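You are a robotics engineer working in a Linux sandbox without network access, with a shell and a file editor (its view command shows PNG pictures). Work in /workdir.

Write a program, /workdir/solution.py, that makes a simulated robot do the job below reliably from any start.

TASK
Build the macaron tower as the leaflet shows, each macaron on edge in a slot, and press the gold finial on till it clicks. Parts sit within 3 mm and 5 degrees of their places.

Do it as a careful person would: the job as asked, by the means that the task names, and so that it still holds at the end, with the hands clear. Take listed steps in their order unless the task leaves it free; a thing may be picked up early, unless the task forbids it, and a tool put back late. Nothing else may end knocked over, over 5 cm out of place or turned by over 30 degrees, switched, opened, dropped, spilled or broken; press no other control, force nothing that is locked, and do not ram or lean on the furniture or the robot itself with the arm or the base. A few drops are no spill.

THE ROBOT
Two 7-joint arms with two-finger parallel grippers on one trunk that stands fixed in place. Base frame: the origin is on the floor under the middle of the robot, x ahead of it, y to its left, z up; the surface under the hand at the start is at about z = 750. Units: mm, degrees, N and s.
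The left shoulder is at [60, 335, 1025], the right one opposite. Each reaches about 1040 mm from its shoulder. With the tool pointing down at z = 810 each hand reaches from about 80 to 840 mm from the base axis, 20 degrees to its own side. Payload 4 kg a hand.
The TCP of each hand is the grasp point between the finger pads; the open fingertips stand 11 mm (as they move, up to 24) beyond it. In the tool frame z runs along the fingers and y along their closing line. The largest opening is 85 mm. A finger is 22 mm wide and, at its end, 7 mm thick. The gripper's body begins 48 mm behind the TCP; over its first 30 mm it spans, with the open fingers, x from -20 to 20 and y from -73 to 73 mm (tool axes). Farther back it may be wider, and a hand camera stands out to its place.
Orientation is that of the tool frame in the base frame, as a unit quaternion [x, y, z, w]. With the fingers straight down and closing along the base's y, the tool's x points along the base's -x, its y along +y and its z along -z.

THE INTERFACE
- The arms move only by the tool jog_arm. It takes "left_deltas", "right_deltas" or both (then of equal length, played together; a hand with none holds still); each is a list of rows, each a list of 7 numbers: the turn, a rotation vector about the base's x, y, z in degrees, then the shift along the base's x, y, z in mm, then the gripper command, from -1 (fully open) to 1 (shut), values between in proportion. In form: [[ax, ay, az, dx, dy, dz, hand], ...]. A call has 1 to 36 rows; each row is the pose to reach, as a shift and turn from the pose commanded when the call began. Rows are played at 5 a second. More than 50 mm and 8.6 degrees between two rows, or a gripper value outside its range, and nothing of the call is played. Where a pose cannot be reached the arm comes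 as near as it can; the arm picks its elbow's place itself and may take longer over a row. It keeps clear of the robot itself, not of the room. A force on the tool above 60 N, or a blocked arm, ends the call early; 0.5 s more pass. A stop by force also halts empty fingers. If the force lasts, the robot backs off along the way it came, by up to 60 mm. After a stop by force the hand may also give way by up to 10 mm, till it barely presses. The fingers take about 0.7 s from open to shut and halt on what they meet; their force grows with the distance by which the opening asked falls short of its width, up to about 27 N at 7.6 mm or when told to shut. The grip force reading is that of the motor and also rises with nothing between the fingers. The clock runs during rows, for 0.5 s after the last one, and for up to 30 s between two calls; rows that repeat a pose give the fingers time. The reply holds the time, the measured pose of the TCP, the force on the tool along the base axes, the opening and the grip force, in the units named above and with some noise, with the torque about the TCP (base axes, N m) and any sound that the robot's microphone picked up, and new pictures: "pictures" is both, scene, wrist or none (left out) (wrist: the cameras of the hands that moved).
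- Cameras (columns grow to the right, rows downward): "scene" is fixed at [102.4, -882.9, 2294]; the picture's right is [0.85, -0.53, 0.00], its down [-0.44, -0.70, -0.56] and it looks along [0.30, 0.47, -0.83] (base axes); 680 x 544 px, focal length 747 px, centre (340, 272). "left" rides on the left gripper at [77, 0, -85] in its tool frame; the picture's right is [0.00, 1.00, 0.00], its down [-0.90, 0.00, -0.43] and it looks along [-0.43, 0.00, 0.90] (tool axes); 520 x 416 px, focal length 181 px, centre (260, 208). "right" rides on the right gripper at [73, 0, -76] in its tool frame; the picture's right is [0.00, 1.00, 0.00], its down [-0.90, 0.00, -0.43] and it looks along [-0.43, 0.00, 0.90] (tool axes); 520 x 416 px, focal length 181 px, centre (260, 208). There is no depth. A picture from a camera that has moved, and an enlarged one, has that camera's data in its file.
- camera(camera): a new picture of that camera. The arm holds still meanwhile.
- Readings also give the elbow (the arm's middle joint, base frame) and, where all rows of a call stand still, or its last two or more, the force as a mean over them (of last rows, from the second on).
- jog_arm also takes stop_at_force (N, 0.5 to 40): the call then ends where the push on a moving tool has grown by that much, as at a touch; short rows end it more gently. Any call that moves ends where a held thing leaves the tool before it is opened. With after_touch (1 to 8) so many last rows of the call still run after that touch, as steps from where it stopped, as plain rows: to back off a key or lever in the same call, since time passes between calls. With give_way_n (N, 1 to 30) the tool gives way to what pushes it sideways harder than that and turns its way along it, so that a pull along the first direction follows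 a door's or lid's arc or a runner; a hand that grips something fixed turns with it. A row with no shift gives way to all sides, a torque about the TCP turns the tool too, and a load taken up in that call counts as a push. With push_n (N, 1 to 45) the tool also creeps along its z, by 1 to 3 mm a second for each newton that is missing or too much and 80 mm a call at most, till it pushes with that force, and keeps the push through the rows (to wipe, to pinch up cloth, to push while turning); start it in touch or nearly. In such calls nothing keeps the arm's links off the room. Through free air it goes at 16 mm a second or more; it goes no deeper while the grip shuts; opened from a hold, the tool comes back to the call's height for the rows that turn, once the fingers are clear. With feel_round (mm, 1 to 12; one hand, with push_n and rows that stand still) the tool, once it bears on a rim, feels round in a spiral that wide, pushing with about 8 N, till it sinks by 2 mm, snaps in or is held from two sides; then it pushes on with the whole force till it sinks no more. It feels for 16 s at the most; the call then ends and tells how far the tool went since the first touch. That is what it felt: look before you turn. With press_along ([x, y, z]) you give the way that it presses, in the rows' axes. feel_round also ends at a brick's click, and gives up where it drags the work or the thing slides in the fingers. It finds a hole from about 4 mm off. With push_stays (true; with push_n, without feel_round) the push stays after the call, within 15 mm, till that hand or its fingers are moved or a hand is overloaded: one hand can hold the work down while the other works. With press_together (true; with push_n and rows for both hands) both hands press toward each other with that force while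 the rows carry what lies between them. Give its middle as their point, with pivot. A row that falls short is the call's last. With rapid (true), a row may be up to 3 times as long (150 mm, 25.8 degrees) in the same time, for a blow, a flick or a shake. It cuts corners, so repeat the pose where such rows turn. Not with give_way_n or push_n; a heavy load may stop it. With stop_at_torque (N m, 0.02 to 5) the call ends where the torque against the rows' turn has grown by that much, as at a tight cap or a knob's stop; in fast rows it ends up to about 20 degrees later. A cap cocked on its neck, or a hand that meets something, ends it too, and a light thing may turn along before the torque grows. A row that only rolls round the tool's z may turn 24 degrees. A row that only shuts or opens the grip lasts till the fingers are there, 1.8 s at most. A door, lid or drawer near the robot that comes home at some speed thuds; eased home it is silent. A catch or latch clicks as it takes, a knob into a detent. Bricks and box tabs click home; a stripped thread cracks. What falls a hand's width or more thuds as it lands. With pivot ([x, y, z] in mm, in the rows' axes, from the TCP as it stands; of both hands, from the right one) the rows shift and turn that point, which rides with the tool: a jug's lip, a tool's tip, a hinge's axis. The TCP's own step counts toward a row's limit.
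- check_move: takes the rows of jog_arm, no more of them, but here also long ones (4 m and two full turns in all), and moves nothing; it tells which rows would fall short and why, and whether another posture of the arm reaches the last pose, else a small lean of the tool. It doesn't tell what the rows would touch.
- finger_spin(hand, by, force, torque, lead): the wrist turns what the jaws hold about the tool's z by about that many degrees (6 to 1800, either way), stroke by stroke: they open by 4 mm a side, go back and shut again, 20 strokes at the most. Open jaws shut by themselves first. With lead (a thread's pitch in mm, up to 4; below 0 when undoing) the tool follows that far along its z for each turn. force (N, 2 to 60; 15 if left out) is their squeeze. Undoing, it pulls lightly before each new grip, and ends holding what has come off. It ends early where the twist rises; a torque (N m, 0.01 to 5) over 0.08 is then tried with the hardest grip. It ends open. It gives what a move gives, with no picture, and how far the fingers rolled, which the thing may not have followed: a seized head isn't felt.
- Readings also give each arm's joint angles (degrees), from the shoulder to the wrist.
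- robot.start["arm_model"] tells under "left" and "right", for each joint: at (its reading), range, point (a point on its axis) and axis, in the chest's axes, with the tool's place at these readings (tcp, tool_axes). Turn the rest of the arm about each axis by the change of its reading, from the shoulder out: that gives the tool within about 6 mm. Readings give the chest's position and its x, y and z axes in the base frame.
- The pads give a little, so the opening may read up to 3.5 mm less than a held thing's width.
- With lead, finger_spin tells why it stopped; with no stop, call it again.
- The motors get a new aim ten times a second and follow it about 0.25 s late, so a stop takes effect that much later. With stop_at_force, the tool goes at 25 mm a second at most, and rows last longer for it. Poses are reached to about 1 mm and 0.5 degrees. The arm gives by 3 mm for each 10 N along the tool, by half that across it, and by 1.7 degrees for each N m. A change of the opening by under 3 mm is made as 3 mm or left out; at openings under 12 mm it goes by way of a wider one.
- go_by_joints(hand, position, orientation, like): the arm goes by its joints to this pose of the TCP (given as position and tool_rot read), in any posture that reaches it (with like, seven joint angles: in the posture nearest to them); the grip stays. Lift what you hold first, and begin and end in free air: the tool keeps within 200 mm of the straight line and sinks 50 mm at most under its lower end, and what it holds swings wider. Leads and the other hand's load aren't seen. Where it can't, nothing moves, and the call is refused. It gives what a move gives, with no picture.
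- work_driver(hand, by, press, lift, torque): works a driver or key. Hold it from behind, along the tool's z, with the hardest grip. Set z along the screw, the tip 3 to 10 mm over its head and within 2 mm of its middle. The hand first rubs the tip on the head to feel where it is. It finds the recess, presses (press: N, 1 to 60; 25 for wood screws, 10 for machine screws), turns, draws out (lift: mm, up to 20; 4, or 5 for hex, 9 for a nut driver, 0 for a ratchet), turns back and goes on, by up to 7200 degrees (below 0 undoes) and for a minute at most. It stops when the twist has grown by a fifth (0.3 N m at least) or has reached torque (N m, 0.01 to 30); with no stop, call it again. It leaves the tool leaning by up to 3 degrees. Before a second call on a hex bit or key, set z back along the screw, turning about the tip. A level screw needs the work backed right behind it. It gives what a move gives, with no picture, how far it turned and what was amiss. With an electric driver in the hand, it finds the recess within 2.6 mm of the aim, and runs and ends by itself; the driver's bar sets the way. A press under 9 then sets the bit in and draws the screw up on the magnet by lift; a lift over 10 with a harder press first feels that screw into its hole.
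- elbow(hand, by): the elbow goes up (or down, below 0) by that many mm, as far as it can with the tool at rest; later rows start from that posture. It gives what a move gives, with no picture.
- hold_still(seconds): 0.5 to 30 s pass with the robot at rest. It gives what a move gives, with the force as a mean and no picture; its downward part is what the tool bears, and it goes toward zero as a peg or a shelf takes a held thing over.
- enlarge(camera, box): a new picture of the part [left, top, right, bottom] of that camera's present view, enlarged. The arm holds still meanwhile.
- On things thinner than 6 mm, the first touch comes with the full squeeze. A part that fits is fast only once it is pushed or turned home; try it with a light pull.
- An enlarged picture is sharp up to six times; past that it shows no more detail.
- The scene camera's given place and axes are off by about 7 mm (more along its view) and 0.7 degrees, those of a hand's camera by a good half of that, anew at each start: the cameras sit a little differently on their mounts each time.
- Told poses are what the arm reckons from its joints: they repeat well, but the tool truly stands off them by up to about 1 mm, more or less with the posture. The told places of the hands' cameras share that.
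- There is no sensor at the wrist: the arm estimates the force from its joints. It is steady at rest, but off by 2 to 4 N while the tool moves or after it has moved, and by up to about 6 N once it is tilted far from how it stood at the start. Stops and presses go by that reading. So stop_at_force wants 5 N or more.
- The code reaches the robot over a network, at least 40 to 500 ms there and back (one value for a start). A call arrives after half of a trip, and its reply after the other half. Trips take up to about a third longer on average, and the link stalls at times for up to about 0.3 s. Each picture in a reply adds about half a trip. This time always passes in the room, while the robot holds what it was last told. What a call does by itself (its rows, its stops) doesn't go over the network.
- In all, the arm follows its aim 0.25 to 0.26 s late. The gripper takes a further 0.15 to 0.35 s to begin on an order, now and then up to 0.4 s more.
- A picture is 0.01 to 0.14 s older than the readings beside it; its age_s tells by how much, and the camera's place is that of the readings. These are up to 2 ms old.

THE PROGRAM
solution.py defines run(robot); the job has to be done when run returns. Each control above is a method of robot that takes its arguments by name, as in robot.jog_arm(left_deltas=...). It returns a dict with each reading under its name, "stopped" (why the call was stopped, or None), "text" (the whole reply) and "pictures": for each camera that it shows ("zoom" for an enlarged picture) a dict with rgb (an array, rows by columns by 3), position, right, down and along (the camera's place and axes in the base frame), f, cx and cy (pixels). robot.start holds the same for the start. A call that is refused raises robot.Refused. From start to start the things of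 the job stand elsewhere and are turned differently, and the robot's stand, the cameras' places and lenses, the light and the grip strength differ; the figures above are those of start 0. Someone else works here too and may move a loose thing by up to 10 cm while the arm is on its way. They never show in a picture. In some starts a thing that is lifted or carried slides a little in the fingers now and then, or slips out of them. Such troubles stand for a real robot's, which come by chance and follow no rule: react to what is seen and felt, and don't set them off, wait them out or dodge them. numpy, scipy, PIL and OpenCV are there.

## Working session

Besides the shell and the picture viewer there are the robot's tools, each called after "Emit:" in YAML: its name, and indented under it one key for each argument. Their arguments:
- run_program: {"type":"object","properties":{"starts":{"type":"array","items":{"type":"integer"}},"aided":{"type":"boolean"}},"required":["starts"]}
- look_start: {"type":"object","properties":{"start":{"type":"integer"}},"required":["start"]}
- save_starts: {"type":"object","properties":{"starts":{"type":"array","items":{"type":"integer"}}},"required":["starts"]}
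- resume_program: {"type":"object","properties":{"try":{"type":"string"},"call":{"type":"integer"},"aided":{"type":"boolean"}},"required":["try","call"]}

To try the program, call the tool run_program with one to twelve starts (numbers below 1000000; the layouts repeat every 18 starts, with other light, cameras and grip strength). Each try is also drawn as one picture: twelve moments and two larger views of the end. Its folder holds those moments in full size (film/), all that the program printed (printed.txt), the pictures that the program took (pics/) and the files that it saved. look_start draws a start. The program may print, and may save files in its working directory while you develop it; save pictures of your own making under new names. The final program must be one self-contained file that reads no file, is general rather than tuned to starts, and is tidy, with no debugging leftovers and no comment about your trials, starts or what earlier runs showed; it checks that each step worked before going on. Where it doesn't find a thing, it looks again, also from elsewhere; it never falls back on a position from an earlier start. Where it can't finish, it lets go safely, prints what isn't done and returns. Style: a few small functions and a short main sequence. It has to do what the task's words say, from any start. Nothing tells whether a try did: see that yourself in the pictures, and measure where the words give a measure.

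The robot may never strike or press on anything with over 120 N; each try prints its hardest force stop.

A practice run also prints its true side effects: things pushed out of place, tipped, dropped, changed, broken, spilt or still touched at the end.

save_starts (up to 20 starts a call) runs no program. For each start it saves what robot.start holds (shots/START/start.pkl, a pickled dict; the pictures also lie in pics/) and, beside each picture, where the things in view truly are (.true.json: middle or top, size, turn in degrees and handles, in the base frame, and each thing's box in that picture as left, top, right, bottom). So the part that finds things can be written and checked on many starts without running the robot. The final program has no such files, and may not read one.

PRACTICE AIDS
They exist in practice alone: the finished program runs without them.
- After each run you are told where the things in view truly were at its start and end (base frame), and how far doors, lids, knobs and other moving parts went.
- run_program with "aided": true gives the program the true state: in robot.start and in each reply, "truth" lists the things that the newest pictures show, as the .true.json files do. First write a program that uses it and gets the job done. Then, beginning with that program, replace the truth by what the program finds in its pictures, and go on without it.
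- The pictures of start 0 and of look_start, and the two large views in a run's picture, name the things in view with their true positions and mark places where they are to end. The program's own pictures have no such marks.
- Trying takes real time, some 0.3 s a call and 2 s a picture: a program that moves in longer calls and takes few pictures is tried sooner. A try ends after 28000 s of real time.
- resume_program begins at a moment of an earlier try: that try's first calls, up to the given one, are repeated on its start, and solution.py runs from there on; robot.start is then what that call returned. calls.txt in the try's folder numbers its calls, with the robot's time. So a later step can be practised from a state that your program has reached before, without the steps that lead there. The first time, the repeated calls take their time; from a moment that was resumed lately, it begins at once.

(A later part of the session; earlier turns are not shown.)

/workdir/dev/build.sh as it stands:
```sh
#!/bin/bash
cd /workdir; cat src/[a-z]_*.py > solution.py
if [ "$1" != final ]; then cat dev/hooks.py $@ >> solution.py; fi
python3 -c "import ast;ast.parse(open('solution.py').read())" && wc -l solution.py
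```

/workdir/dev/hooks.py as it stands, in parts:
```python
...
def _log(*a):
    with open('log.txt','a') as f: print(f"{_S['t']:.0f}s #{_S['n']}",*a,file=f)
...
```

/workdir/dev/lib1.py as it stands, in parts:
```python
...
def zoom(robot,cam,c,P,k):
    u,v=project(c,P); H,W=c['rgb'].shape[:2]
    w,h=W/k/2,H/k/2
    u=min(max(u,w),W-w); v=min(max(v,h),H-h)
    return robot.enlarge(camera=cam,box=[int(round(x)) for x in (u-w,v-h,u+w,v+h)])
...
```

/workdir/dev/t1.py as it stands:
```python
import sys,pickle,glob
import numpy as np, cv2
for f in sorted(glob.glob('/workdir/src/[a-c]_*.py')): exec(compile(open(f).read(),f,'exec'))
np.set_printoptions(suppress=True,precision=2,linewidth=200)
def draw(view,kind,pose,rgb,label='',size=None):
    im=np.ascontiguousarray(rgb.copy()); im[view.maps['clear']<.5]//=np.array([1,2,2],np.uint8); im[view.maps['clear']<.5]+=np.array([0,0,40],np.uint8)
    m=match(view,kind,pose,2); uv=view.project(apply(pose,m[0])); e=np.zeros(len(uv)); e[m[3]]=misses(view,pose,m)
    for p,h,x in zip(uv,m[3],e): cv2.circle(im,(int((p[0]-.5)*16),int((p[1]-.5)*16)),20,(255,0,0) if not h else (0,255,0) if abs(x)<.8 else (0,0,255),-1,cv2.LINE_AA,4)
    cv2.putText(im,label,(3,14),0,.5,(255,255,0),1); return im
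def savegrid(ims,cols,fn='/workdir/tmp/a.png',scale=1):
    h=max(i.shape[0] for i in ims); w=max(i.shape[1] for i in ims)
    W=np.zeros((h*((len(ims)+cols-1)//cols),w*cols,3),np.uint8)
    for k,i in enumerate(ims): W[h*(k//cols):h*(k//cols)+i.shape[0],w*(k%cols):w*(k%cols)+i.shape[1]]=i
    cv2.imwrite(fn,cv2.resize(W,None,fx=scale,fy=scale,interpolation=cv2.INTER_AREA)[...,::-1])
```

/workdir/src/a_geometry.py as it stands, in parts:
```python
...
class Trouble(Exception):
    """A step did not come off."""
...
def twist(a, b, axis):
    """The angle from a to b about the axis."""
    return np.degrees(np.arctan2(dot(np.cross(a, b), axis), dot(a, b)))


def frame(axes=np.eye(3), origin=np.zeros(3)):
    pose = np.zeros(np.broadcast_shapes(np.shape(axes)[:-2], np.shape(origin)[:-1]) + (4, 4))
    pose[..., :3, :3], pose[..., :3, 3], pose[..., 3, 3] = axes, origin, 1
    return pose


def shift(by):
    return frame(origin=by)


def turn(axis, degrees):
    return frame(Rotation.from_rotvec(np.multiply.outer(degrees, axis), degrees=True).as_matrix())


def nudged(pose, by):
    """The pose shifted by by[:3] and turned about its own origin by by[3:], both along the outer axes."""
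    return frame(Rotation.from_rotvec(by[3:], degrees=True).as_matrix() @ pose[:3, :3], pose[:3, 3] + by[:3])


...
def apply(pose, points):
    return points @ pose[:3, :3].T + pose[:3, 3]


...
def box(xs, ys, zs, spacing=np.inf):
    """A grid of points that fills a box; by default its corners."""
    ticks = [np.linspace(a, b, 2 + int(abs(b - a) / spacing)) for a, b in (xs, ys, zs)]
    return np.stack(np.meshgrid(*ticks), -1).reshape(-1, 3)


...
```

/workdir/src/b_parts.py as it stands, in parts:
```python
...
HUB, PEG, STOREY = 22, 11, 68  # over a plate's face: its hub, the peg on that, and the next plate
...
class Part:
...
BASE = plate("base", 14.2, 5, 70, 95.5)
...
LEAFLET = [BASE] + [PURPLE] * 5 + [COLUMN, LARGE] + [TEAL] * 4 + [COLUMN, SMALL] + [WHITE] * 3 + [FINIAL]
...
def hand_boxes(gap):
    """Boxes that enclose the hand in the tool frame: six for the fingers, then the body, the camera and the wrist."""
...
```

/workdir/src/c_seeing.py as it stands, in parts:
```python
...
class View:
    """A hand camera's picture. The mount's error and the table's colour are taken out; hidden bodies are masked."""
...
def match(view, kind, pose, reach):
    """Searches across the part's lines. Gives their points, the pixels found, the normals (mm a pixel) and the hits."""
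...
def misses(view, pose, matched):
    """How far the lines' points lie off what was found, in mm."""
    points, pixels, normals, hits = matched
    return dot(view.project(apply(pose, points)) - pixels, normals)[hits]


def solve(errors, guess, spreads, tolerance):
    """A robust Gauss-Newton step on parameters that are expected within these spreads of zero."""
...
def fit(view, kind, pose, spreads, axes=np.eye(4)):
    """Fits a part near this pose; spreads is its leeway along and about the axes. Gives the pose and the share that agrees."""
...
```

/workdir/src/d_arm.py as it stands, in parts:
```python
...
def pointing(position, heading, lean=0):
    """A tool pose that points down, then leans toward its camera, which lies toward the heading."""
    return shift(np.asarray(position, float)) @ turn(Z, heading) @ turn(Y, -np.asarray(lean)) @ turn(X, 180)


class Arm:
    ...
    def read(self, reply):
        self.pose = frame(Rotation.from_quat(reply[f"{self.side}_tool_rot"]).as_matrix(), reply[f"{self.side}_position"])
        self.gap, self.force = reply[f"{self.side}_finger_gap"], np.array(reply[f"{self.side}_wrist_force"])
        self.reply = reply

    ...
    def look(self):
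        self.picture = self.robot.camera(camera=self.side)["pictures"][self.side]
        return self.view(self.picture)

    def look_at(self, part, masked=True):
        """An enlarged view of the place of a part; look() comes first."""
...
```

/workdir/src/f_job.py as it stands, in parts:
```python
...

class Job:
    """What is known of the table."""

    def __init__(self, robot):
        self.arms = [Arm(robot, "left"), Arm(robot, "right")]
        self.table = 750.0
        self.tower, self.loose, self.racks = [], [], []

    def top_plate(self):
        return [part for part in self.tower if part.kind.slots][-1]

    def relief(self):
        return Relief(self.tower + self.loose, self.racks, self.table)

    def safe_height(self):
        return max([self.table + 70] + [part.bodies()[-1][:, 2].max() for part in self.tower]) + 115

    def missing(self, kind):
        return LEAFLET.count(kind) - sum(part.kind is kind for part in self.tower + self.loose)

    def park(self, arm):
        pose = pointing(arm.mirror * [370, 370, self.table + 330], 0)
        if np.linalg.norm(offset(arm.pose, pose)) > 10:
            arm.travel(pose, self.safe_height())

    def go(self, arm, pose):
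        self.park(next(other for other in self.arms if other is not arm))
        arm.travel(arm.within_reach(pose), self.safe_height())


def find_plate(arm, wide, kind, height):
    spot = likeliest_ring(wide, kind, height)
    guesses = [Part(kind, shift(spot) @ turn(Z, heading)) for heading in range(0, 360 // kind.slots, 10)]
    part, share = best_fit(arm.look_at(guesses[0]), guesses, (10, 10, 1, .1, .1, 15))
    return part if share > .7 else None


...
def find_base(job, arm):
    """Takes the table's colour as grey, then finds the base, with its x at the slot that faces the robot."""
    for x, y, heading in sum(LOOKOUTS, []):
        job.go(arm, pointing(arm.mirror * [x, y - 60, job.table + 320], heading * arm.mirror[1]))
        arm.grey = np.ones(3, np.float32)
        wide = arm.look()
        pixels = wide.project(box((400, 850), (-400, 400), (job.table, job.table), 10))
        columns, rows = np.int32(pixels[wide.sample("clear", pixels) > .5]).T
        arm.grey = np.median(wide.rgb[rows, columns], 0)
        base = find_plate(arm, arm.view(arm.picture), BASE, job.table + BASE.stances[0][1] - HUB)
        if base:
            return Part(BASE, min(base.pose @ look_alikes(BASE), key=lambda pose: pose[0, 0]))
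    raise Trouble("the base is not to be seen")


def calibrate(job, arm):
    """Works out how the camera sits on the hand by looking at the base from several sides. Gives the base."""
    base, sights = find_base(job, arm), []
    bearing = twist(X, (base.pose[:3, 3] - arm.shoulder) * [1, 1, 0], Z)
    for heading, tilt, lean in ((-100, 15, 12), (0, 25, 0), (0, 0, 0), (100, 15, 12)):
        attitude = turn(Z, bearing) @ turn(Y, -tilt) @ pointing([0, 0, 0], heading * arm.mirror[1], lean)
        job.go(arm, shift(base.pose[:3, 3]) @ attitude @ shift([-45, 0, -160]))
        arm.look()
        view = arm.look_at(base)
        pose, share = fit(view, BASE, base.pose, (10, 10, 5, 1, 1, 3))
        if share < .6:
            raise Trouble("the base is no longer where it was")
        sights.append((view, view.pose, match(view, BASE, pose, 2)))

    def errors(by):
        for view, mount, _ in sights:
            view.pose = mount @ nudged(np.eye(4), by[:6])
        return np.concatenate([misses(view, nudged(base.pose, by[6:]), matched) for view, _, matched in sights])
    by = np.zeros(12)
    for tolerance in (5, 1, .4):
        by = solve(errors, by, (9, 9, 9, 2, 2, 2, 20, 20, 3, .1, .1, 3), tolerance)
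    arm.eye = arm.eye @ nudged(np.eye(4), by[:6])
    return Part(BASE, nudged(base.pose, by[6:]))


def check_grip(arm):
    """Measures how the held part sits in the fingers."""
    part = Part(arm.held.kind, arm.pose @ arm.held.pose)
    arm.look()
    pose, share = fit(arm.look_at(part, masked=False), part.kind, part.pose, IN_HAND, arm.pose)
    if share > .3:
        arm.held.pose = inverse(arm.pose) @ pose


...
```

```bash
cd /workdir; cat > dev/rp.py <<'E'
exec(open('/workdir/dev/t1.py').read())
from PIL import Image
KINDS={k.name:k for k in LEAFLET}
def load(run): 
    F=pickle.load(open(f'/workdir/runs/{run}/fits.pkl','rb'))
    for f in F: f['run']=run
    return F
def hidden(f):
    h=[apply(f['tool'],box(*s)) for s in hand_boxes(f['gap'])[:6]]+[apply(f['tool'],box((-40,24),(-45,45),(-75,-45)))]
    if f['held'] and f['masked']: h+=[apply(f['tool']@f['held'][1],b) for b in KINDS[f['held'][0]].solids]
    return h
def mk(f):
    rgb=np.array(Image.open(glob.glob(f"/workdir/runs/{f['run']}/pics/{f['n']:03d}_*.png")[0]).convert('RGB'))
    return View(dict(f['picture'],rgb=rgb),f['eye'],f['grey'],hidden(f)),rgb
def show(fs,cols=3,scale=1,refit=False,maps=None):
    ims=[]
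    for f in fs:
        v,rgb=mk(f); k=KINDS[f['kind']]; T,s=fit(v,k,f['guess'],f['spreads'],f['axes']) if refit else (f['pose'],f['share'])
        ims.append(draw(v,k,T,rgb,f"{f['run'][4:]} #{f['n']} {f['who']} {s:.2f}"))
        if maps: ims.append(np.dstack([np.uint8(np.clip(v.maps[k.colour],0,1)*255)]*3))
    savegrid(ims,cols,scale=scale)
if __name__=='__main__' and len(sys.argv)>2:
    F=load(sys.argv[1]); show([f for f in F if str(f['n']) in sys.argv[2].split(',')],int(sys.argv[3]) if len(sys.argv)>3 else 3,maps=len(sys.argv)>4)
E
python3 dev/rp.py 009_start0 4,28,40 2 m
```

```text
Traceback (most recent call last):
  File "/workdir/dev/rp.py", line 23, in <module>
    F=load(sys.argv[1]); show([f for f in F if str(f['n']) in sys.argv[2].split(',')],int(sys.argv[3]) if len(sys.argv)>3 else 3,maps=len(sys.argv)>4)
                         ~~~~^^^^^^^^^^^^^^^^^^^^^^^^^^^^^^^^^^^^^^^^^^^^^^^^^^^^^^^^^^^^^^^^^^^^^^^^^^^^^^^^^^^^^^^^^^^^^^^^^^^^^^^^^^^^^^^^^^^^^^^^^
  File "/workdir/dev/rp.py", line 18, in show
    v,rgb=mk(f); k=KINDS[f['kind']]; T,s=fit(v,k,f['guess'],f['spreads'],f['axes']) if refit else (f['pose'],f['share'])
          ~~^^^
  File "/workdir/dev/rp.py", line 13, in mk
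    rgb=np.array(Image.open(glob.glob(f"/workdir/runs/{f['run']}/pics/{f['n']:03d}_*.png")[0]).convert('RGB'))
                            ~~~~~~~~~~~~~~~~~~~~~~~~~~~~~~~~~~~~~~~~~~~~~~~~~~~~~~~~~~~~~~^^^
IndexError: list index out of range
```

View /workdir/tmp/a.png

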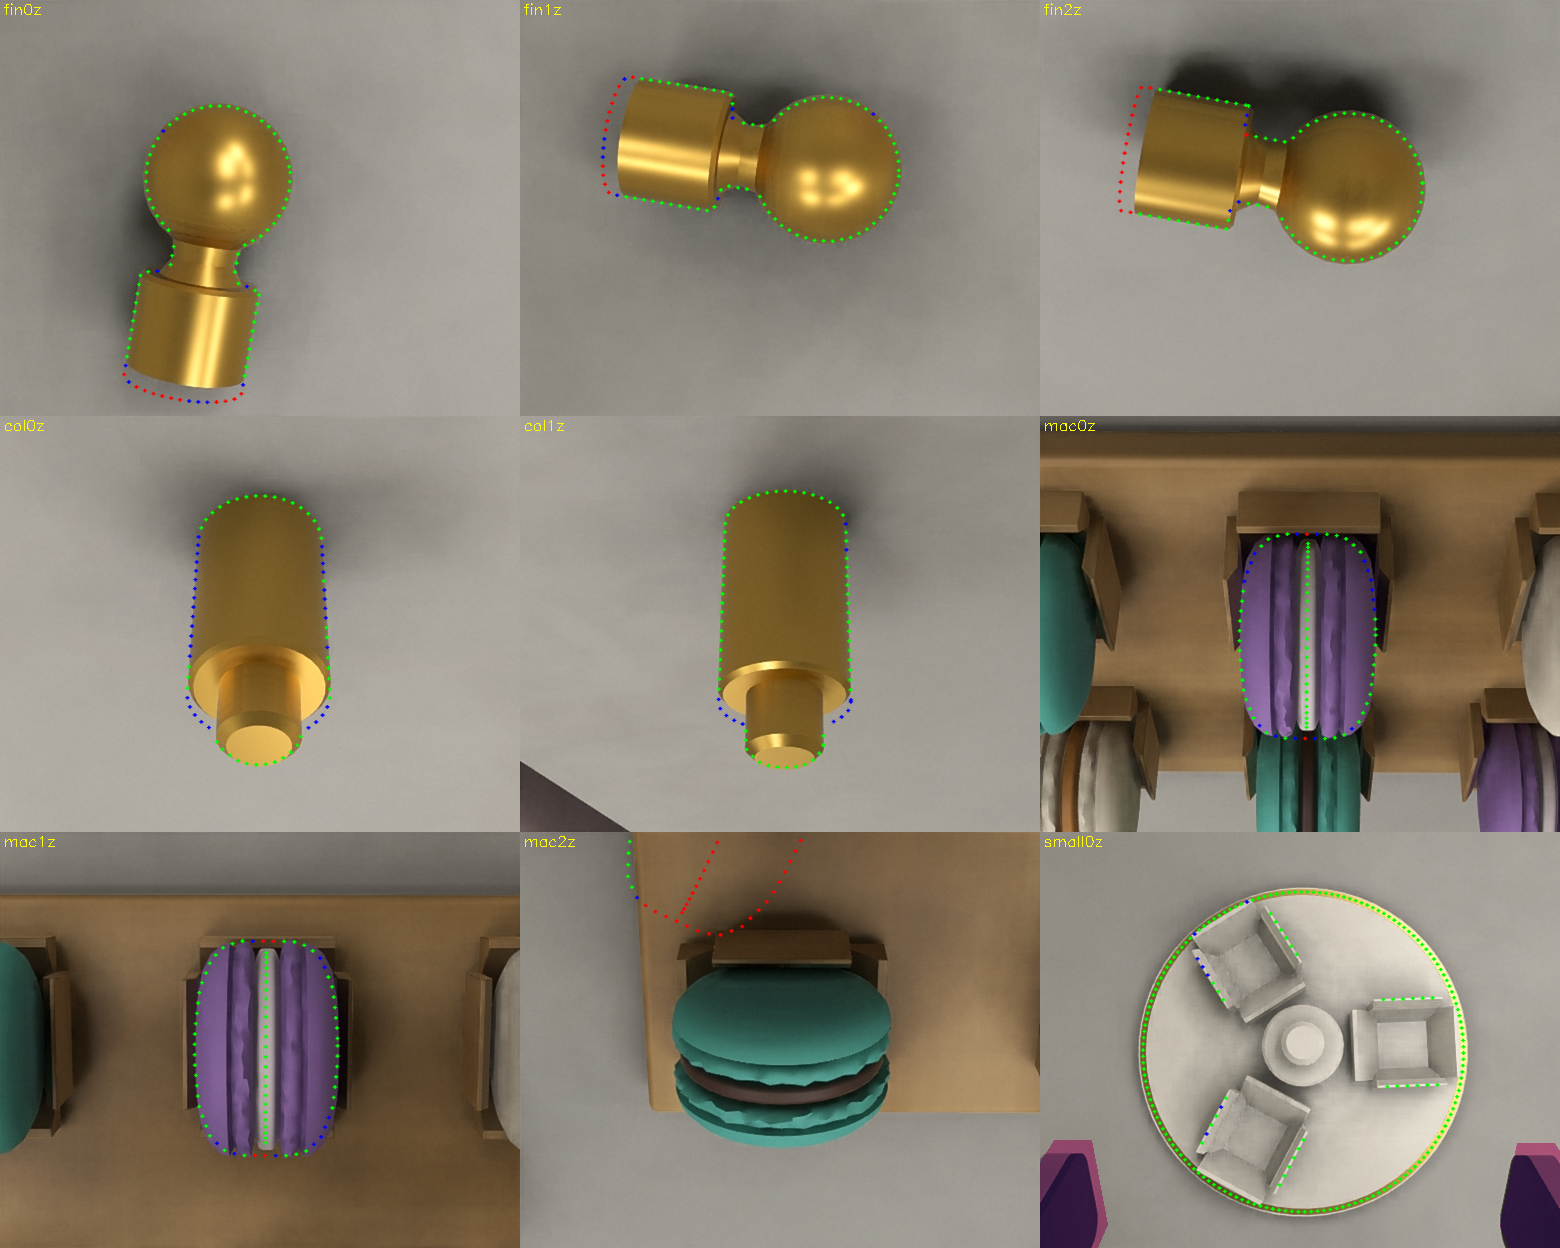

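```bash
cd /workdir; rm -f tmp/a.png; ls runs/009_start0/pics | head -20; head -8 runs/009_start0/calls.txt | cut -c1-150; sed -i 's|^def savegrid|import os\nif os.path.exists("/workdir/tmp/a.png"): os.remove("/workdir/tmp/a.png")\ndef savegrid|' dev/t1.py
```

```text
000_left.json
000_left.png
000_right.json
000_right.png
000_scene.json
000_scene.png
005_left.json
005_left.png
006_zoom.json
006_zoom.png
010_left.json
010_left.png
011_zoom.json
011_zoom.png
016_left.json
016_left.png
017_zoom.json
017_zoom.png
022_left.json
022_left.png
1 7.7 s go_by_joints
2 12.9 s go_by_joints
3 13.3 s camera
4 14.0 s enlarge
5 18.5 s go_by_joints
6 19.8 s jog_arm
7 20.1 s camera
8 20.8 s enlarge
```

```bash
cd /workdir; python3 - <<'E'
s=open('dev/rp.py').read()
s=s.replace('''    rgb=np.array(Image.open(glob.glob(f"/workdir/runs/{f['run']}/pics/{f['n']:03d}_*.png")[0]).convert('RGB'))''','''    import json
    if f['run'] not in IDX: IDX[f['run']]={key(json.load(open(j))):j[:-4]+'png' for j in glob.glob(f"/workdir/runs/{f['run']}/pics/*zoom.json")}
    K=min(IDX[f['run']],key=lambda k:np.abs(np.array(k)-key(f['picture'])).sum())
    rgb=np.array(Image.open(IDX[f['run']][K]).convert('RGB'))''').replace("def mk(f)","IDX={}\ndef key(c): return tuple(np.r_[c['position'],c['cx'],c['cy'],c['f']])\ndef mk(f)")
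open('dev/rp.py','w').write(s)
E
cat runs/009_start0/pics/006_zoom.json | tr -d ' \n' | cut -c1-400; python3 dev/rp.py 009_start0 4,28 2 m
```

```text
{"position":[540.4,-35.8,1153.7],"right":[-1.0,0.0031,0.0009],"down":[0.0032,0.9018,0.4323],"along":[0.0006,0.4322,-0.9018],"f":598.8,"cx":427.3,"cy":468.0,"age_s":0.111}
```

View /workdir/tmp/a.png

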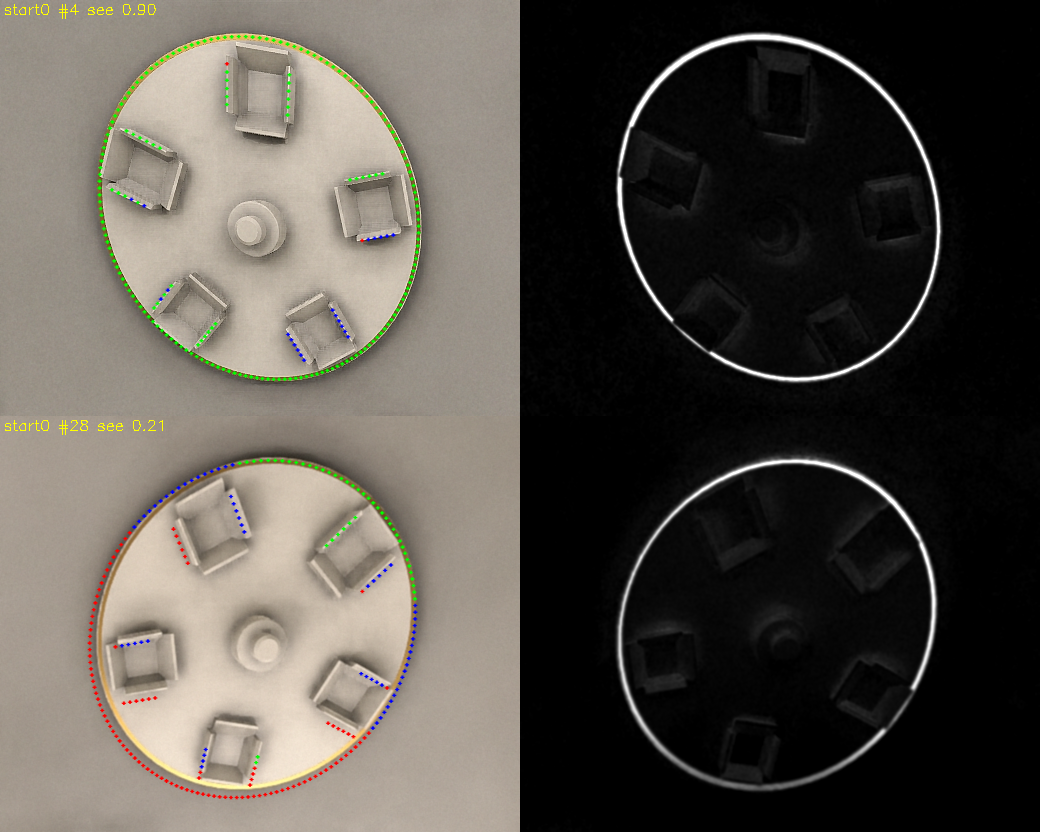

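```bash
cd /workdir; python3 - <<'E'
s=open('src/f_job.py').read()
s=s.replace("def find_plate(arm, wide, kind, height):","def find_plate(arm, wide, kind, height, leeway=1):").replace("guesses, (10, 10, 1, .1, .1, 15))","guesses, (10, 10, leeway, .1, .1, 15))")
s=s.replace("BASE, job.table + BASE.stances[0][1] - HUB)\n        if base","BASE, job.table + BASE.stances[0][1] - HUB, 20)\n        if base")
a=s.index("    for heading, tilt, lean in ((-100"); b=s.index("def check_grip")
s=s[:a]+'''    for heading, tilt, lean, seen_at in CALIBRATION:
        attitude = turn(Z, bearing) @ turn(Y, -tilt) @ pointing([0, 0, 0], heading * arm.mirror[1], lean)
        job.go(arm, shift(base.pose[:3, 3] * [1, 1, 0] + (job.table + 14) * Z) @ attitude @ shift(-np.array(seen_at)))
        found = find_plate(arm, arm.look(), BASE, job.table + 14, 20)
        if not found or np.linalg.norm(found.pose[:2, 3] - base.pose[:2, 3]) > 30:
            raise Trouble("the base is no longer where it was")
        view = arm.look_at(found)
        matched = match(view, BASE, found.pose, 2)
        sights.append((view, view.pose, found.pose, [column[matched[0][:, 2] == 0] for column in matched]))

    def errors(by):
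        for view, mount, _, _ in sights:
            view.pose = mount @ nudged(np.eye(4), by[:6])
        return np.concatenate([misses(view, frame(pose[:3, :3] if 0 else turn(Z, twist(X, pose[:3, 0], Z))[:3, :3], base.pose[:3, 3] + by[6:]), matched) for view, _, pose, matched in sights])
    by = np.zeros(9)
    for tolerance in (10, 3, 1):
        by = solve(errors, by, (20, 20, 20, 3, 3, 3, 30, 30, 30), tolerance)
    arm.eye = arm.eye @ nudged(np.eye(4), by[:6])
    _log('CAL', [np.round(np.sqrt(np.mean(e**2)),2).item() for e in np.array_split(errors(by), len(sights))])
    arm.look()
    pose = shift(by[6:]) @ base.pose
    return Part(BASE, fit(arm.look_at(Part(BASE, pose)), BASE, pose, (1, 1, .1, .1, .1, 5))[0])


'''+s[b:]
s=s.replace("class Job:",'''CALIBRATION = [(-100, 15, 12, (45, 0, 160)), (100, 15, 12, (45, 0, 160)), (0, 30, 0, (20, 0, 160)),
               (0, 5, 0, (45, 90, 190)), (0, 5, 0, (45, -90, 190)), (0, 5, 0, (35, 0, 95))]  # heading, tilt, lean, base in the tool frame


class Job:''').replace("heading\n\n\nCALIBRATION","heading\nCALIBRATION")
open('src/f_job.py','w').write(s)
E
dev/build.sh
```

```text
931 solution.py
```

Emit:
run_program:
  starts: [0]
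  aided: true

```text
start 0: the program ran to its end; ended at 1137 s after 814 calls; force stops 0; side effects: none; picture: runs/010_start0/film.png
truly, at the start (base frame, mm): tower base middle [640.0, -13.0, 773.0], turned -80.0 degrees; tower column middle [435.0, 233.0, 776.0], turned -134.0 degrees; large tier middle [768.0, 252.0, 768.0], turned -90.0 degrees; tower column middle [521.0, -397.0, 776.0], turned -154.0 degrees; small tier middle [753.0, -338.0, 768.0], turned -76.0 degrees; purple macaron middle [559.0, 274.0, 780.0], turned 3.0 degrees; purple macaron middle [483.0, -258.0, 780.0], turned 11.0 degrees; purple macaron middle [639.0, 162.0, 780.0], turned 3.0 degrees; purple macaron middle [545.0, -187.0, 780.0], turned 11.0 degrees; purple macaron middle [565.0, 158.0, 780.0], turned 3.0 degrees; teal macaron middle [556.0, -244.0, 780.0], turned 11.0 degrees; teal macaron middle [562.0, 216.0, 780.0], turned 3.0 degrees; teal macaron middle [633.0, 278.0, 780.0], turned 3.0 degrees; teal macaron middle [494.0, -315.0, 780.0], turned 11.0 degrees; white macaron middle [473.0, -201.0, 780.0], turned 11.0 degrees; white macaron middle [636.0, 220.0, 780.0], turned 3.0 degrees
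truly, at the end (base frame, mm): tower base middle [640.0, -13.0, 773.0], turned -80.0 degrees; tower column middle [435.0, 233.0, 776.0], turned -134.0 degrees; large tier middle [639.0, -13.0, 842.0], turned -77.0 degrees; small tier middle [753.0, -338.0, 768.0], turned -76.0 degrees; purple macaron middle [570.0, -25.0, 784.0], turned 8.0 degrees; purple macaron middle [629.0, -83.0, 784.0], turned 81.0 degrees; purple macaron middle [701.0, -43.0, 784.0], turned -26.0 degrees; teal macaron middle [556.0, -245.0, 780.0], turned 11.0 degrees; teal macaron middle [627.0, 39.0, 848.0], turned -77.0 degrees; teal macaron middle [587.0, -24.0, 848.0], turned 12.0 degrees; teal macaron middle [691.0, -2.0, 848.0], turned 13.0 degrees; white macaron middle [473.0, -201.0, 780.0], turned 11.0 degrees; white macaron middle [636.0, 221.0, 780.0], turned 3.0 degrees; white macaron middle [567.0, -302.0, 780.0], turned 11.0 degrees; tower finial middle [616.0, -430.0, 765.0], turned 15.0 degrees; macaron rack middle [520.0, -252.0, 763.0], turned -79.0 degrees
Looking again: the purple macaron is not where it was.
Looking again: the purple macaron is not where it was.
Looking again: no teal macaron is in sight and within reach.
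Looking again: no teal macaron is in sight and within reach.
Looking again: no teal macaron is in sight and within reach.
Looking again: no teal macaron is in sight and within reach.
Looking again: no teal macaron is in sight and within reach.
Looking again: no teal macaron is in sight and within reach.
Looking again: no teal macaron is in sight and within reach.
Looking again: no teal macaron is in sight and within reach.
Stopped: the teal macaron could not be set. Not done: teal macaron, column, small tier, white macaron, white macaron, white macaron, finial
```

```bash
cd /workdir; grep -v '#[0-9]*     ' runs/010_start0/log.txt | cut -c1-190 | head -90
```

```text
13s #4 SEE 0.87 220 base [640.8 -10.8 772. ] tilt 0.0 az -135 yaw 45.3 | err [ 0.8  2.2 -1. ] tyaw -80.0 ttilt 0 dyaw -0.7
20s #8 SEE 0.84 220 base [641.1 -11.2 771.4] tilt 0.0 az -145 yaw 45.4 | err [ 1.1  1.8 -1.6] tyaw -80.0 ttilt 0 dyaw -0.6
37s #14 SEE 0.84 220 base [641.1 -12.8 771.6] tilt 0.0 az -95 yaw 45.6 | err [ 1.1  0.2 -1.4] tyaw -80.0 ttilt 0 dyaw -0.4
49s #20 SEE 0.82 220 base [640.3 -11.9 771.3] tilt 0.0 az -119 yaw 45.5 | err [ 0.3  1.1 -1.7] tyaw -80.0 ttilt 0 dyaw -0.5
56s #25 SEE 0.85 220 base [639.1 -11.8 770.8] tilt 0.0 az -122 yaw 45.7 | err [-0.9  1.2 -2.2] tyaw -80.0 ttilt 0 dyaw -0.3
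60s #29 SEE 0.80 220 base [639.6 -11.4 771.9] tilt 0.0 az -118 yaw 45.5 | err [-0.4  1.6 -1.1] tyaw -80.0 ttilt 0 dyaw -0.5
66s #34 SEE 0.79 220 base [639.3 -11.9 771.5] tilt 0.0 az -127 yaw 45.5 | err [-0.7  1.1 -1.5] tyaw -80.0 ttilt 0 dyaw -0.5
66s #35 CAL [0.3, 0.19, 0.27, 0.32, 0.27, 0.25]
66s #37 FIT calibrate 0.82 220 d [-0.1 -0.1 -0.   0.  -0.   0.3] base [640.4 -11.8 773.5] tilt 0.1 az -143 yaw -170.4 | err [0.4 1.2 0.5] tyaw -80.0 ttilt 0 dyaw -0.4
66s #37 CALIBRATE [-1.7  0.1 -2.1  0.1  0.3  0. ] base [640.4 -11.8 773.5] tilt 0.1 az -143 yaw -170.4 | err [0.4 1.2 0.5] tyaw -80.0 ttilt 0 dyaw -0.4 cpu 1.6
78s #42 SEE 0.89 220 base [640.7 -23.2 757.3] tilt 0.0 az -171 yaw 45.4 | err [  0.7 -10.2 -15.7] tyaw -80.0 ttilt 0 dyaw -0.6
84s #46 SEE 0.75 220 base [647.  -14.6 756.7] tilt 0.0 az -142 yaw 45.1 | err [  7.   -1.6 -16.3] tyaw -80.0 ttilt 0 dyaw -0.9
102s #52 SEE 0.77 220 base [641.7  -7.5 755.9] tilt 0.0 az -86 yaw 45.2 | err [  1.7   5.5 -17.1] tyaw -80.0 ttilt 0 dyaw -0.8
114s #58 SEE 0.80 220 base [641.1 -13.7 754.6] tilt 0.0 az -108 yaw 45.4 | err [  1.1  -0.7 -18.4] tyaw -80.0 ttilt 0 dyaw -0.6
121s #63 SEE 0.84 220 base [633.5 -18.3 756.4] tilt 0.0 az 156 yaw 45.3 | err [ -6.5  -5.3 -16.6] tyaw -80.0 ttilt 0 dyaw -0.7
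125s #67 SEE 0.85 220 base [633.4 -17.4 755.3] tilt 0.0 az -97 yaw 45.3 | err [ -6.6  -4.4 -17.7] tyaw -80.0 ttilt 0 dyaw -0.7
131s #72 SEE 0.75 220 base [633.5 -17.5 756.3] tilt 0.0 az -174 yaw 45.6 | err [ -6.5  -4.5 -16.7] tyaw -80.0 ttilt 0 dyaw -0.4
131s #73 CAL [0.19, 0.17, 0.22, 0.38, 0.32, 0.2]
131s #75 FIT calibrate 0.75 220 d [-0.  -0.1  0.   0.  -0.   0.1] base [639.1 -13.9 775.1] tilt 0.1 az -168 yaw -170.4 | err [-0.9 -0.9  2.1] tyaw -80.0 ttilt 0 dyaw -0.4
131s #75 CALIBRATE [  0.2   1.3 -19.8   0.2  -0.1  -0.2] base [639.1 -13.9 775.1] tilt 0.1 az -168 yaw -170.4 | err [-0.9 -0.9  2.1] tyaw -80.0 ttilt 0 dyaw -0.4 cpu 1.7
143s #80 SEE 0.93 175 large tier [769.3 253.7 767.9] tilt 0.0 az 29 yaw 0.0 | err [ 1.3  1.7 -0.1] tyaw -90.0 ttilt 0 dyaw 0.0
143s #81 SEE 0.16 196 small tier [776.2 239.3 770. ] tilt 0.0 az -150 yaw 17.5 | err [ 23.2 577.3   2. ] tyaw -76.0 ttilt 0 dyaw -56.5
143s #82 SEE 0.71 89 purple macaron [559.9 274.3 781.5] tilt 90.0 az 96 | err [0.9 0.3 1.5] tyaw 3.0 ttilt 90
143s #83 SEE 0.89 89 purple macaron [565.8 158.7 781.5] tilt 90.0 az 94 | err [0.8 0.7 1.5] tyaw 3.0 ttilt 90
143s #84 SEE 0.92 90 purple macaron [639.5 162.5 781.5] tilt 90.0 az 93 | err [0.5 0.5 1.5] tyaw 3.0 ttilt 90
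143s #85 SEE 0.70 90 teal macaron [633.7 278.2 781.5] tilt 90.0 az 97 | err [0.7 0.2 1.5] tyaw 3.0 ttilt 90
143s #86 SEE 0.78 89 teal macaron [562.8 216.6 781.5] tilt 90.0 az 91 | err [0.8 0.6 1.5] tyaw 3.0 ttilt 90
143s #87 SEE 0.71 90 white macaron [636.8 220.1 781.5] tilt 90.0 az 94 | err [0.8 0.1 1.5] tyaw 3.0 ttilt 90
143s #88 SEE 0.46 92 white macaron [ 888.1 -130.8  771.5] tilt 90.0 az 68 | err [415.1  70.2  -8.5] tyaw 11.0 ttilt 90
143s #89 SEE 0.36 99 white macaron [ 915.9 -107.4  781.5] tilt 90.0 az 38 | err [ 279.9 -327.4    1.5] tyaw 3.0 ttilt 90
143s #90 SEE 0.15 91 white macaron [796.2 300.2 781.5] tilt 90.0 az 99 | err [160.2  80.2   1.5] tyaw 3.0 ttilt 90
143s #91 SEE 0.37 109 white macaron [920.9  29.4 781.5] tilt 90.0 az 31 | err [ 284.9 -190.6    1.5] tyaw 3.0 ttilt 90
143s #92 SEE 0.48 99 white macaron [925.4 177.5 771.5] tilt 90.0 az 113 | err [289.4 -42.5  -8.5] tyaw 3.0 ttilt 90
143s #93 SEE 0.31 95 white macaron [566.8 -46.3 781.5] tilt 90.0 az 43 | err [ 93.8 154.7   1.5] tyaw 11.0 ttilt 90
143s #94 SEE 0.25 48 white macaron [710.  284.9 771.5] tilt 90.0 az 133 | err [74.  64.9 -8.5] tyaw 3.0 ttilt 90
143s #95 SEE 0.29 100 white macaron [698.  -39.6 781.5] tilt 90.0 az 38 | err [  62.  -259.6    1.5] tyaw 3.0 ttilt 90
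143s #96 SEE 0.24 89 white macaron [664.7  63.1 771.5] tilt 90.0 az 87 | err [  28.7 -156.9   -8.5] tyaw 3.0 ttilt 90
143s #97 SEE 0.71 56 column [436.4 233.2 778. ] tilt 0.0 az -73 | err [1.4 0.2 2. ] tyaw -134.0 ttilt 0
143s #98 SEE 0.36 79 column [ 914.4 -127.4  764.5] tilt 90.0 az -136 | err [393.4 269.6 -11.5] tyaw -154.0 ttilt 0
161s #101 SEE 0.17 196 small tier [761.1 266.5 770.2] tilt 0.0 az -136 yaw 80.8 | err [  8.1 604.5   2.2] tyaw -76.0 ttilt 0 dyaw 6.8
161s #102 SEE 0.50 80 white macaron [959.2 216.8 781.5] tilt 90.0 az 97 | err [323.2  -3.2   1.5] tyaw 3.0 ttilt 90
161s #103 SEE 0.47 113 white macaron [897.3 154.3 781.5] tilt 90.0 az 21 | err [261.3 -65.7   1.5] tyaw 3.0 ttilt 90
161s #104 SEE 0.43 96 white macaron [837.7 609.3 771.5] tilt 90.0 az 86 | err [201.7 389.3  -8.5] tyaw 3.0 ttilt 90
161s #105 SEE 0.36 91 white macaron [683.3 653.1 781.5] tilt 90.0 az 133 | err [ 47.3 433.1   1.5] tyaw 3.0 ttilt 90
161s #106 SEE 0.19 106 white macaron [761.5 178.  771.5] tilt 90.0 az 49 | err [125.5 -42.   -8.5] tyaw 3.0 ttilt 90
161s #107 SEE 0.44 72 white macaron [679.5 601.8 781.5] tilt 90.0 az 82 | err [ 43.5 381.8   1.5] tyaw 3.0 ttilt 90
161s #108 SEE 0.44 100 white macaron [904.6 602.1 781.5] tilt 90.0 az 84 | err [268.6 382.1   1.5] tyaw 3.0 ttilt 90
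161s #109 SEE 0.37 91 white macaron [377.6 656.8 781.5] tilt 90.0 az 8 | err [-258.4  436.8    1.5] tyaw 3.0 ttilt 90
161s #110 SEE 0.22 101 white macaron [806.  286.1 771.5] tilt 90.0 az 60 | err [170.   66.1  -8.5] tyaw 3.0 ttilt 90
178s #114 SEE 0.99 106 small tier [ 753.3 -339.9  769.4] tilt 0.0 az -147 yaw 74.1 | err [ 0.3 -1.9  1.4] tyaw -76.0 ttilt 0 dyaw 0.1
178s #115 SEE 0.81 88 purple macaron [ 544.9 -188.   781.5] tilt 90.0 az 102 | err [-0.1 -1.   1.5] tyaw 11.0 ttilt 90
178s #116 SEE 0.76 89 purple macaron [ 481.1 -265.1  771.5] tilt 90.0 az 102 | err [-1.9 -7.1 -8.5] tyaw 11.0 ttilt 90
178s #117 SEE 0.78 89 teal macaron [ 555.9 -251.1  771.5] tilt 90.0 az 101 | err [-0.1 -7.1 -8.5] tyaw 11.0 ttilt 90
178s #118 SEE 0.79 90 teal macaron [ 491.9 -323.6  771.5] tilt 90.0 az 101 | err [-2.1 -8.6 -8.5] tyaw 11.0 ttilt 90
178s #119 SEE 0.56 89 white macaron [ 471.3 -201.8  781.5] tilt 90.0 az 100 | err [-1.7 -0.8  1.5] tyaw 11.0 ttilt 90
178s #120 SEE 0.80 90 white macaron [ 566.1 -301.4  781.5] tilt 90.0 az 101 | err [  93.1 -100.4    1.5] tyaw 11.0 ttilt 90
178s #121 SEE 0.98 84 finial [ 615.4 -430.6  766.1] tilt 86.0 az -164
178s #122 SEE 0.97 67 column [ 519.7 -397.4  778. ] tilt 0.0 az 91 | err [-1.3 -0.4  2. ] tyaw -154.0 ttilt 0
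178s #122 SURVEY missing [] cpu 8.0
178s #122 CHOOSE purple macaron right cost 0.40 seat 3 at [ 481.1 -265.1  771.5] lean 10 camz -0.17 head -78 width 40 depth 10.0 cpu 0.8
199s #127 FIT pick 0.30 88 d [  1.8   8.1   0.   -0.    0.  -23.2] purple macaron [ 482.8 -257.   771.5] tilt 90.0 az 78 | err [-0.2  1.  -8.5] tyaw 11.0 ttilt 90
199s #127 TROUBLE the purple macaron is not where it was
211s #132 SEE 0.88 184 large tier [769.3 253.7 767.8] tilt 0.0 az 31 yaw 0.1 | err [ 1.3  1.7 -0.2] tyaw -90.0 ttilt 0 dyaw 0.1
211s #133 SEE 0.12 196 small tier [621.2 -38.5 770.3] tilt 0.0 az 87 yaw 43.8 | err [-131.8  299.5    2.3] tyaw -76.0 ttilt 0 dyaw -30.2
211s #134 SEE 0.70 89 purple macaron [560.  274.1 781.5] tilt 90.0 az 96 | err [1.  0.1 1.5] tyaw 3.0 ttilt 90
211s #135 SEE 0.90 89 purple macaron [639.6 162.4 781.5] tilt 90.0 az 94 | err [0.6 0.4 1.5] tyaw 3.0 ttilt 90
211s #136 SEE 0.91 89 purple macaron [566.  158.6 781.5] tilt 90.0 az 95 | err [1.  0.6 1.5] tyaw 3.0 ttilt 90
211s #137 SEE 0.70 91 teal macaron [633.8 278.1 781.5] tilt 90.0 az 96 | err [0.8 0.1 1.5] tyaw 3.0 ttilt 90
211s #138 SEE 0.76 88 teal macaron [562.9 216.5 781.5] tilt 90.0 az 91 | err [0.9 0.5 1.5] tyaw 3.0 ttilt 90
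211s #139 SEE 0.72 90 white macaron [636.9 220.1 781.5] tilt 90.0 az 94 | err [0.9 0.1 1.5] tyaw 3.0 ttilt 90
211s #140 SEE 0.41 71 white macaron [ 942.5 -120.4  771.5] tilt 90.0 az 25 | err [ 306.5 -340.4   -8.5] tyaw 3.0 ttilt 90
211s #141 SEE 0.48 89 white macaron [ 878.9 -126.9  781.5] tilt 90.0 az 65 | err [405.9  74.1   1.5] tyaw 11.0 ttilt 90
211s #142 SEE 0.17 93 white macaron [790.3 277.8 781.5] tilt 90.0 az 12 | err [154.3  57.8   1.5] tyaw 3.0 ttilt 90
211s #143 SEE 0.39 110 white macaron [933.9  31.3 771.5] tilt 90.0 az 39 | err [ 297.9 -188.7   -8.5] tyaw 3.0 ttilt 90
211s #144 SEE 0.14 90 white macaron [675.8 269.5 781.5] tilt 90.0 az 44 | err [39.8 49.5  1.5] tyaw 3.0 ttilt 90
211s #145 SEE 0.41 101 white macaron [912.7 178.  764.5] tilt 0.0 az 37 | err [276.7 -42.  -15.5] tyaw 3.0 ttilt 90
211s #146 SEE 0.27 95 white macaron [567.5 -47.7 781.5] tilt 90.0 az 44 | err [ 94.5 153.3   1.5] tyaw 11.0 ttilt 90
211s #147 SEE 0.22 90 white macaron [661.1  59.6 771.5] tilt 90.0 az 139 | err [  25.1 -160.4   -8.5] tyaw 3.0 ttilt 90
211s #148 SEE 0.27 83 white macaron [714.5  -8.3 764.5] tilt 0.0 az 55 | err [  78.5 -228.3  -15.5] tyaw 3.0 ttilt 90
211s #149 SEE 0.73 56 column [436.5 233.1 778. ] tilt 0.0 az -42 | err [1.5 0.1 2. ] tyaw -134.0 ttilt 0
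211s #150 SEE 0.19 88 column [970.3  49.6 764.5] tilt 90.0 az 178 | err [ 535.3 -183.4  -11.5] tyaw -134.0 ttilt 0
211s #151 SEE 0.37 84 column [ 923.9 -119.8  764.5] tilt 90.0 az 33 | err [402.9 277.2 -11.5] tyaw -154.0 ttilt 0
230s #154 SEE 0.18 131 small tier [605.6 151.2 770.1] tilt 0.0 az -75 yaw 16.2 | err [-147.4  489.2    2.1] tyaw -76.0 ttilt 0 dyaw -57.8
230s #155 SEE 0.48 82 white macaron [971.5 214.4 771.5] tilt 90.0 az 97 | err [335.5  -5.6  -8.5] tyaw 3.0 ttilt 90
230s #156 SEE 0.42 112 white macaron [897.4 154.1 781.5] tilt 90.0 az 22 | err [261.4 -65.9   1.5] tyaw 3.0 ttilt 90
230s #157 SEE 0.37 91 white macaron [383.  667.  771.5] tilt 90.0 az 4 | err [-253.   447.    -8.5] tyaw 3.0 ttilt 90
230s #158 SEE 0.45 96 white macaron [826.1 601.2 781.5] tilt 90.0 az 75 | err [190.1 381.2   1.5] tyaw 3.0 ttilt 90
230s #159 SEE 0.33 81 white macaron [678.7 593.9 781.5] tilt 90.0 az 119 | err [ 42.7 373.9   1.5] tyaw 3.0 ttilt 90
230s #160 SEE 0.20 106 white macaron [763.6 189.2 771.5] tilt 90.0 az 9 | err [127.6 -30.8  -8.5] tyaw 3.0 ttilt 90
230s #161 SEE 0.48 82 white macaron [694.1 666.3 771.5] tilt 90.0 az 135 | err [ 58.1 446.3  -8.5] tyaw 3.0 ttilt 90
```

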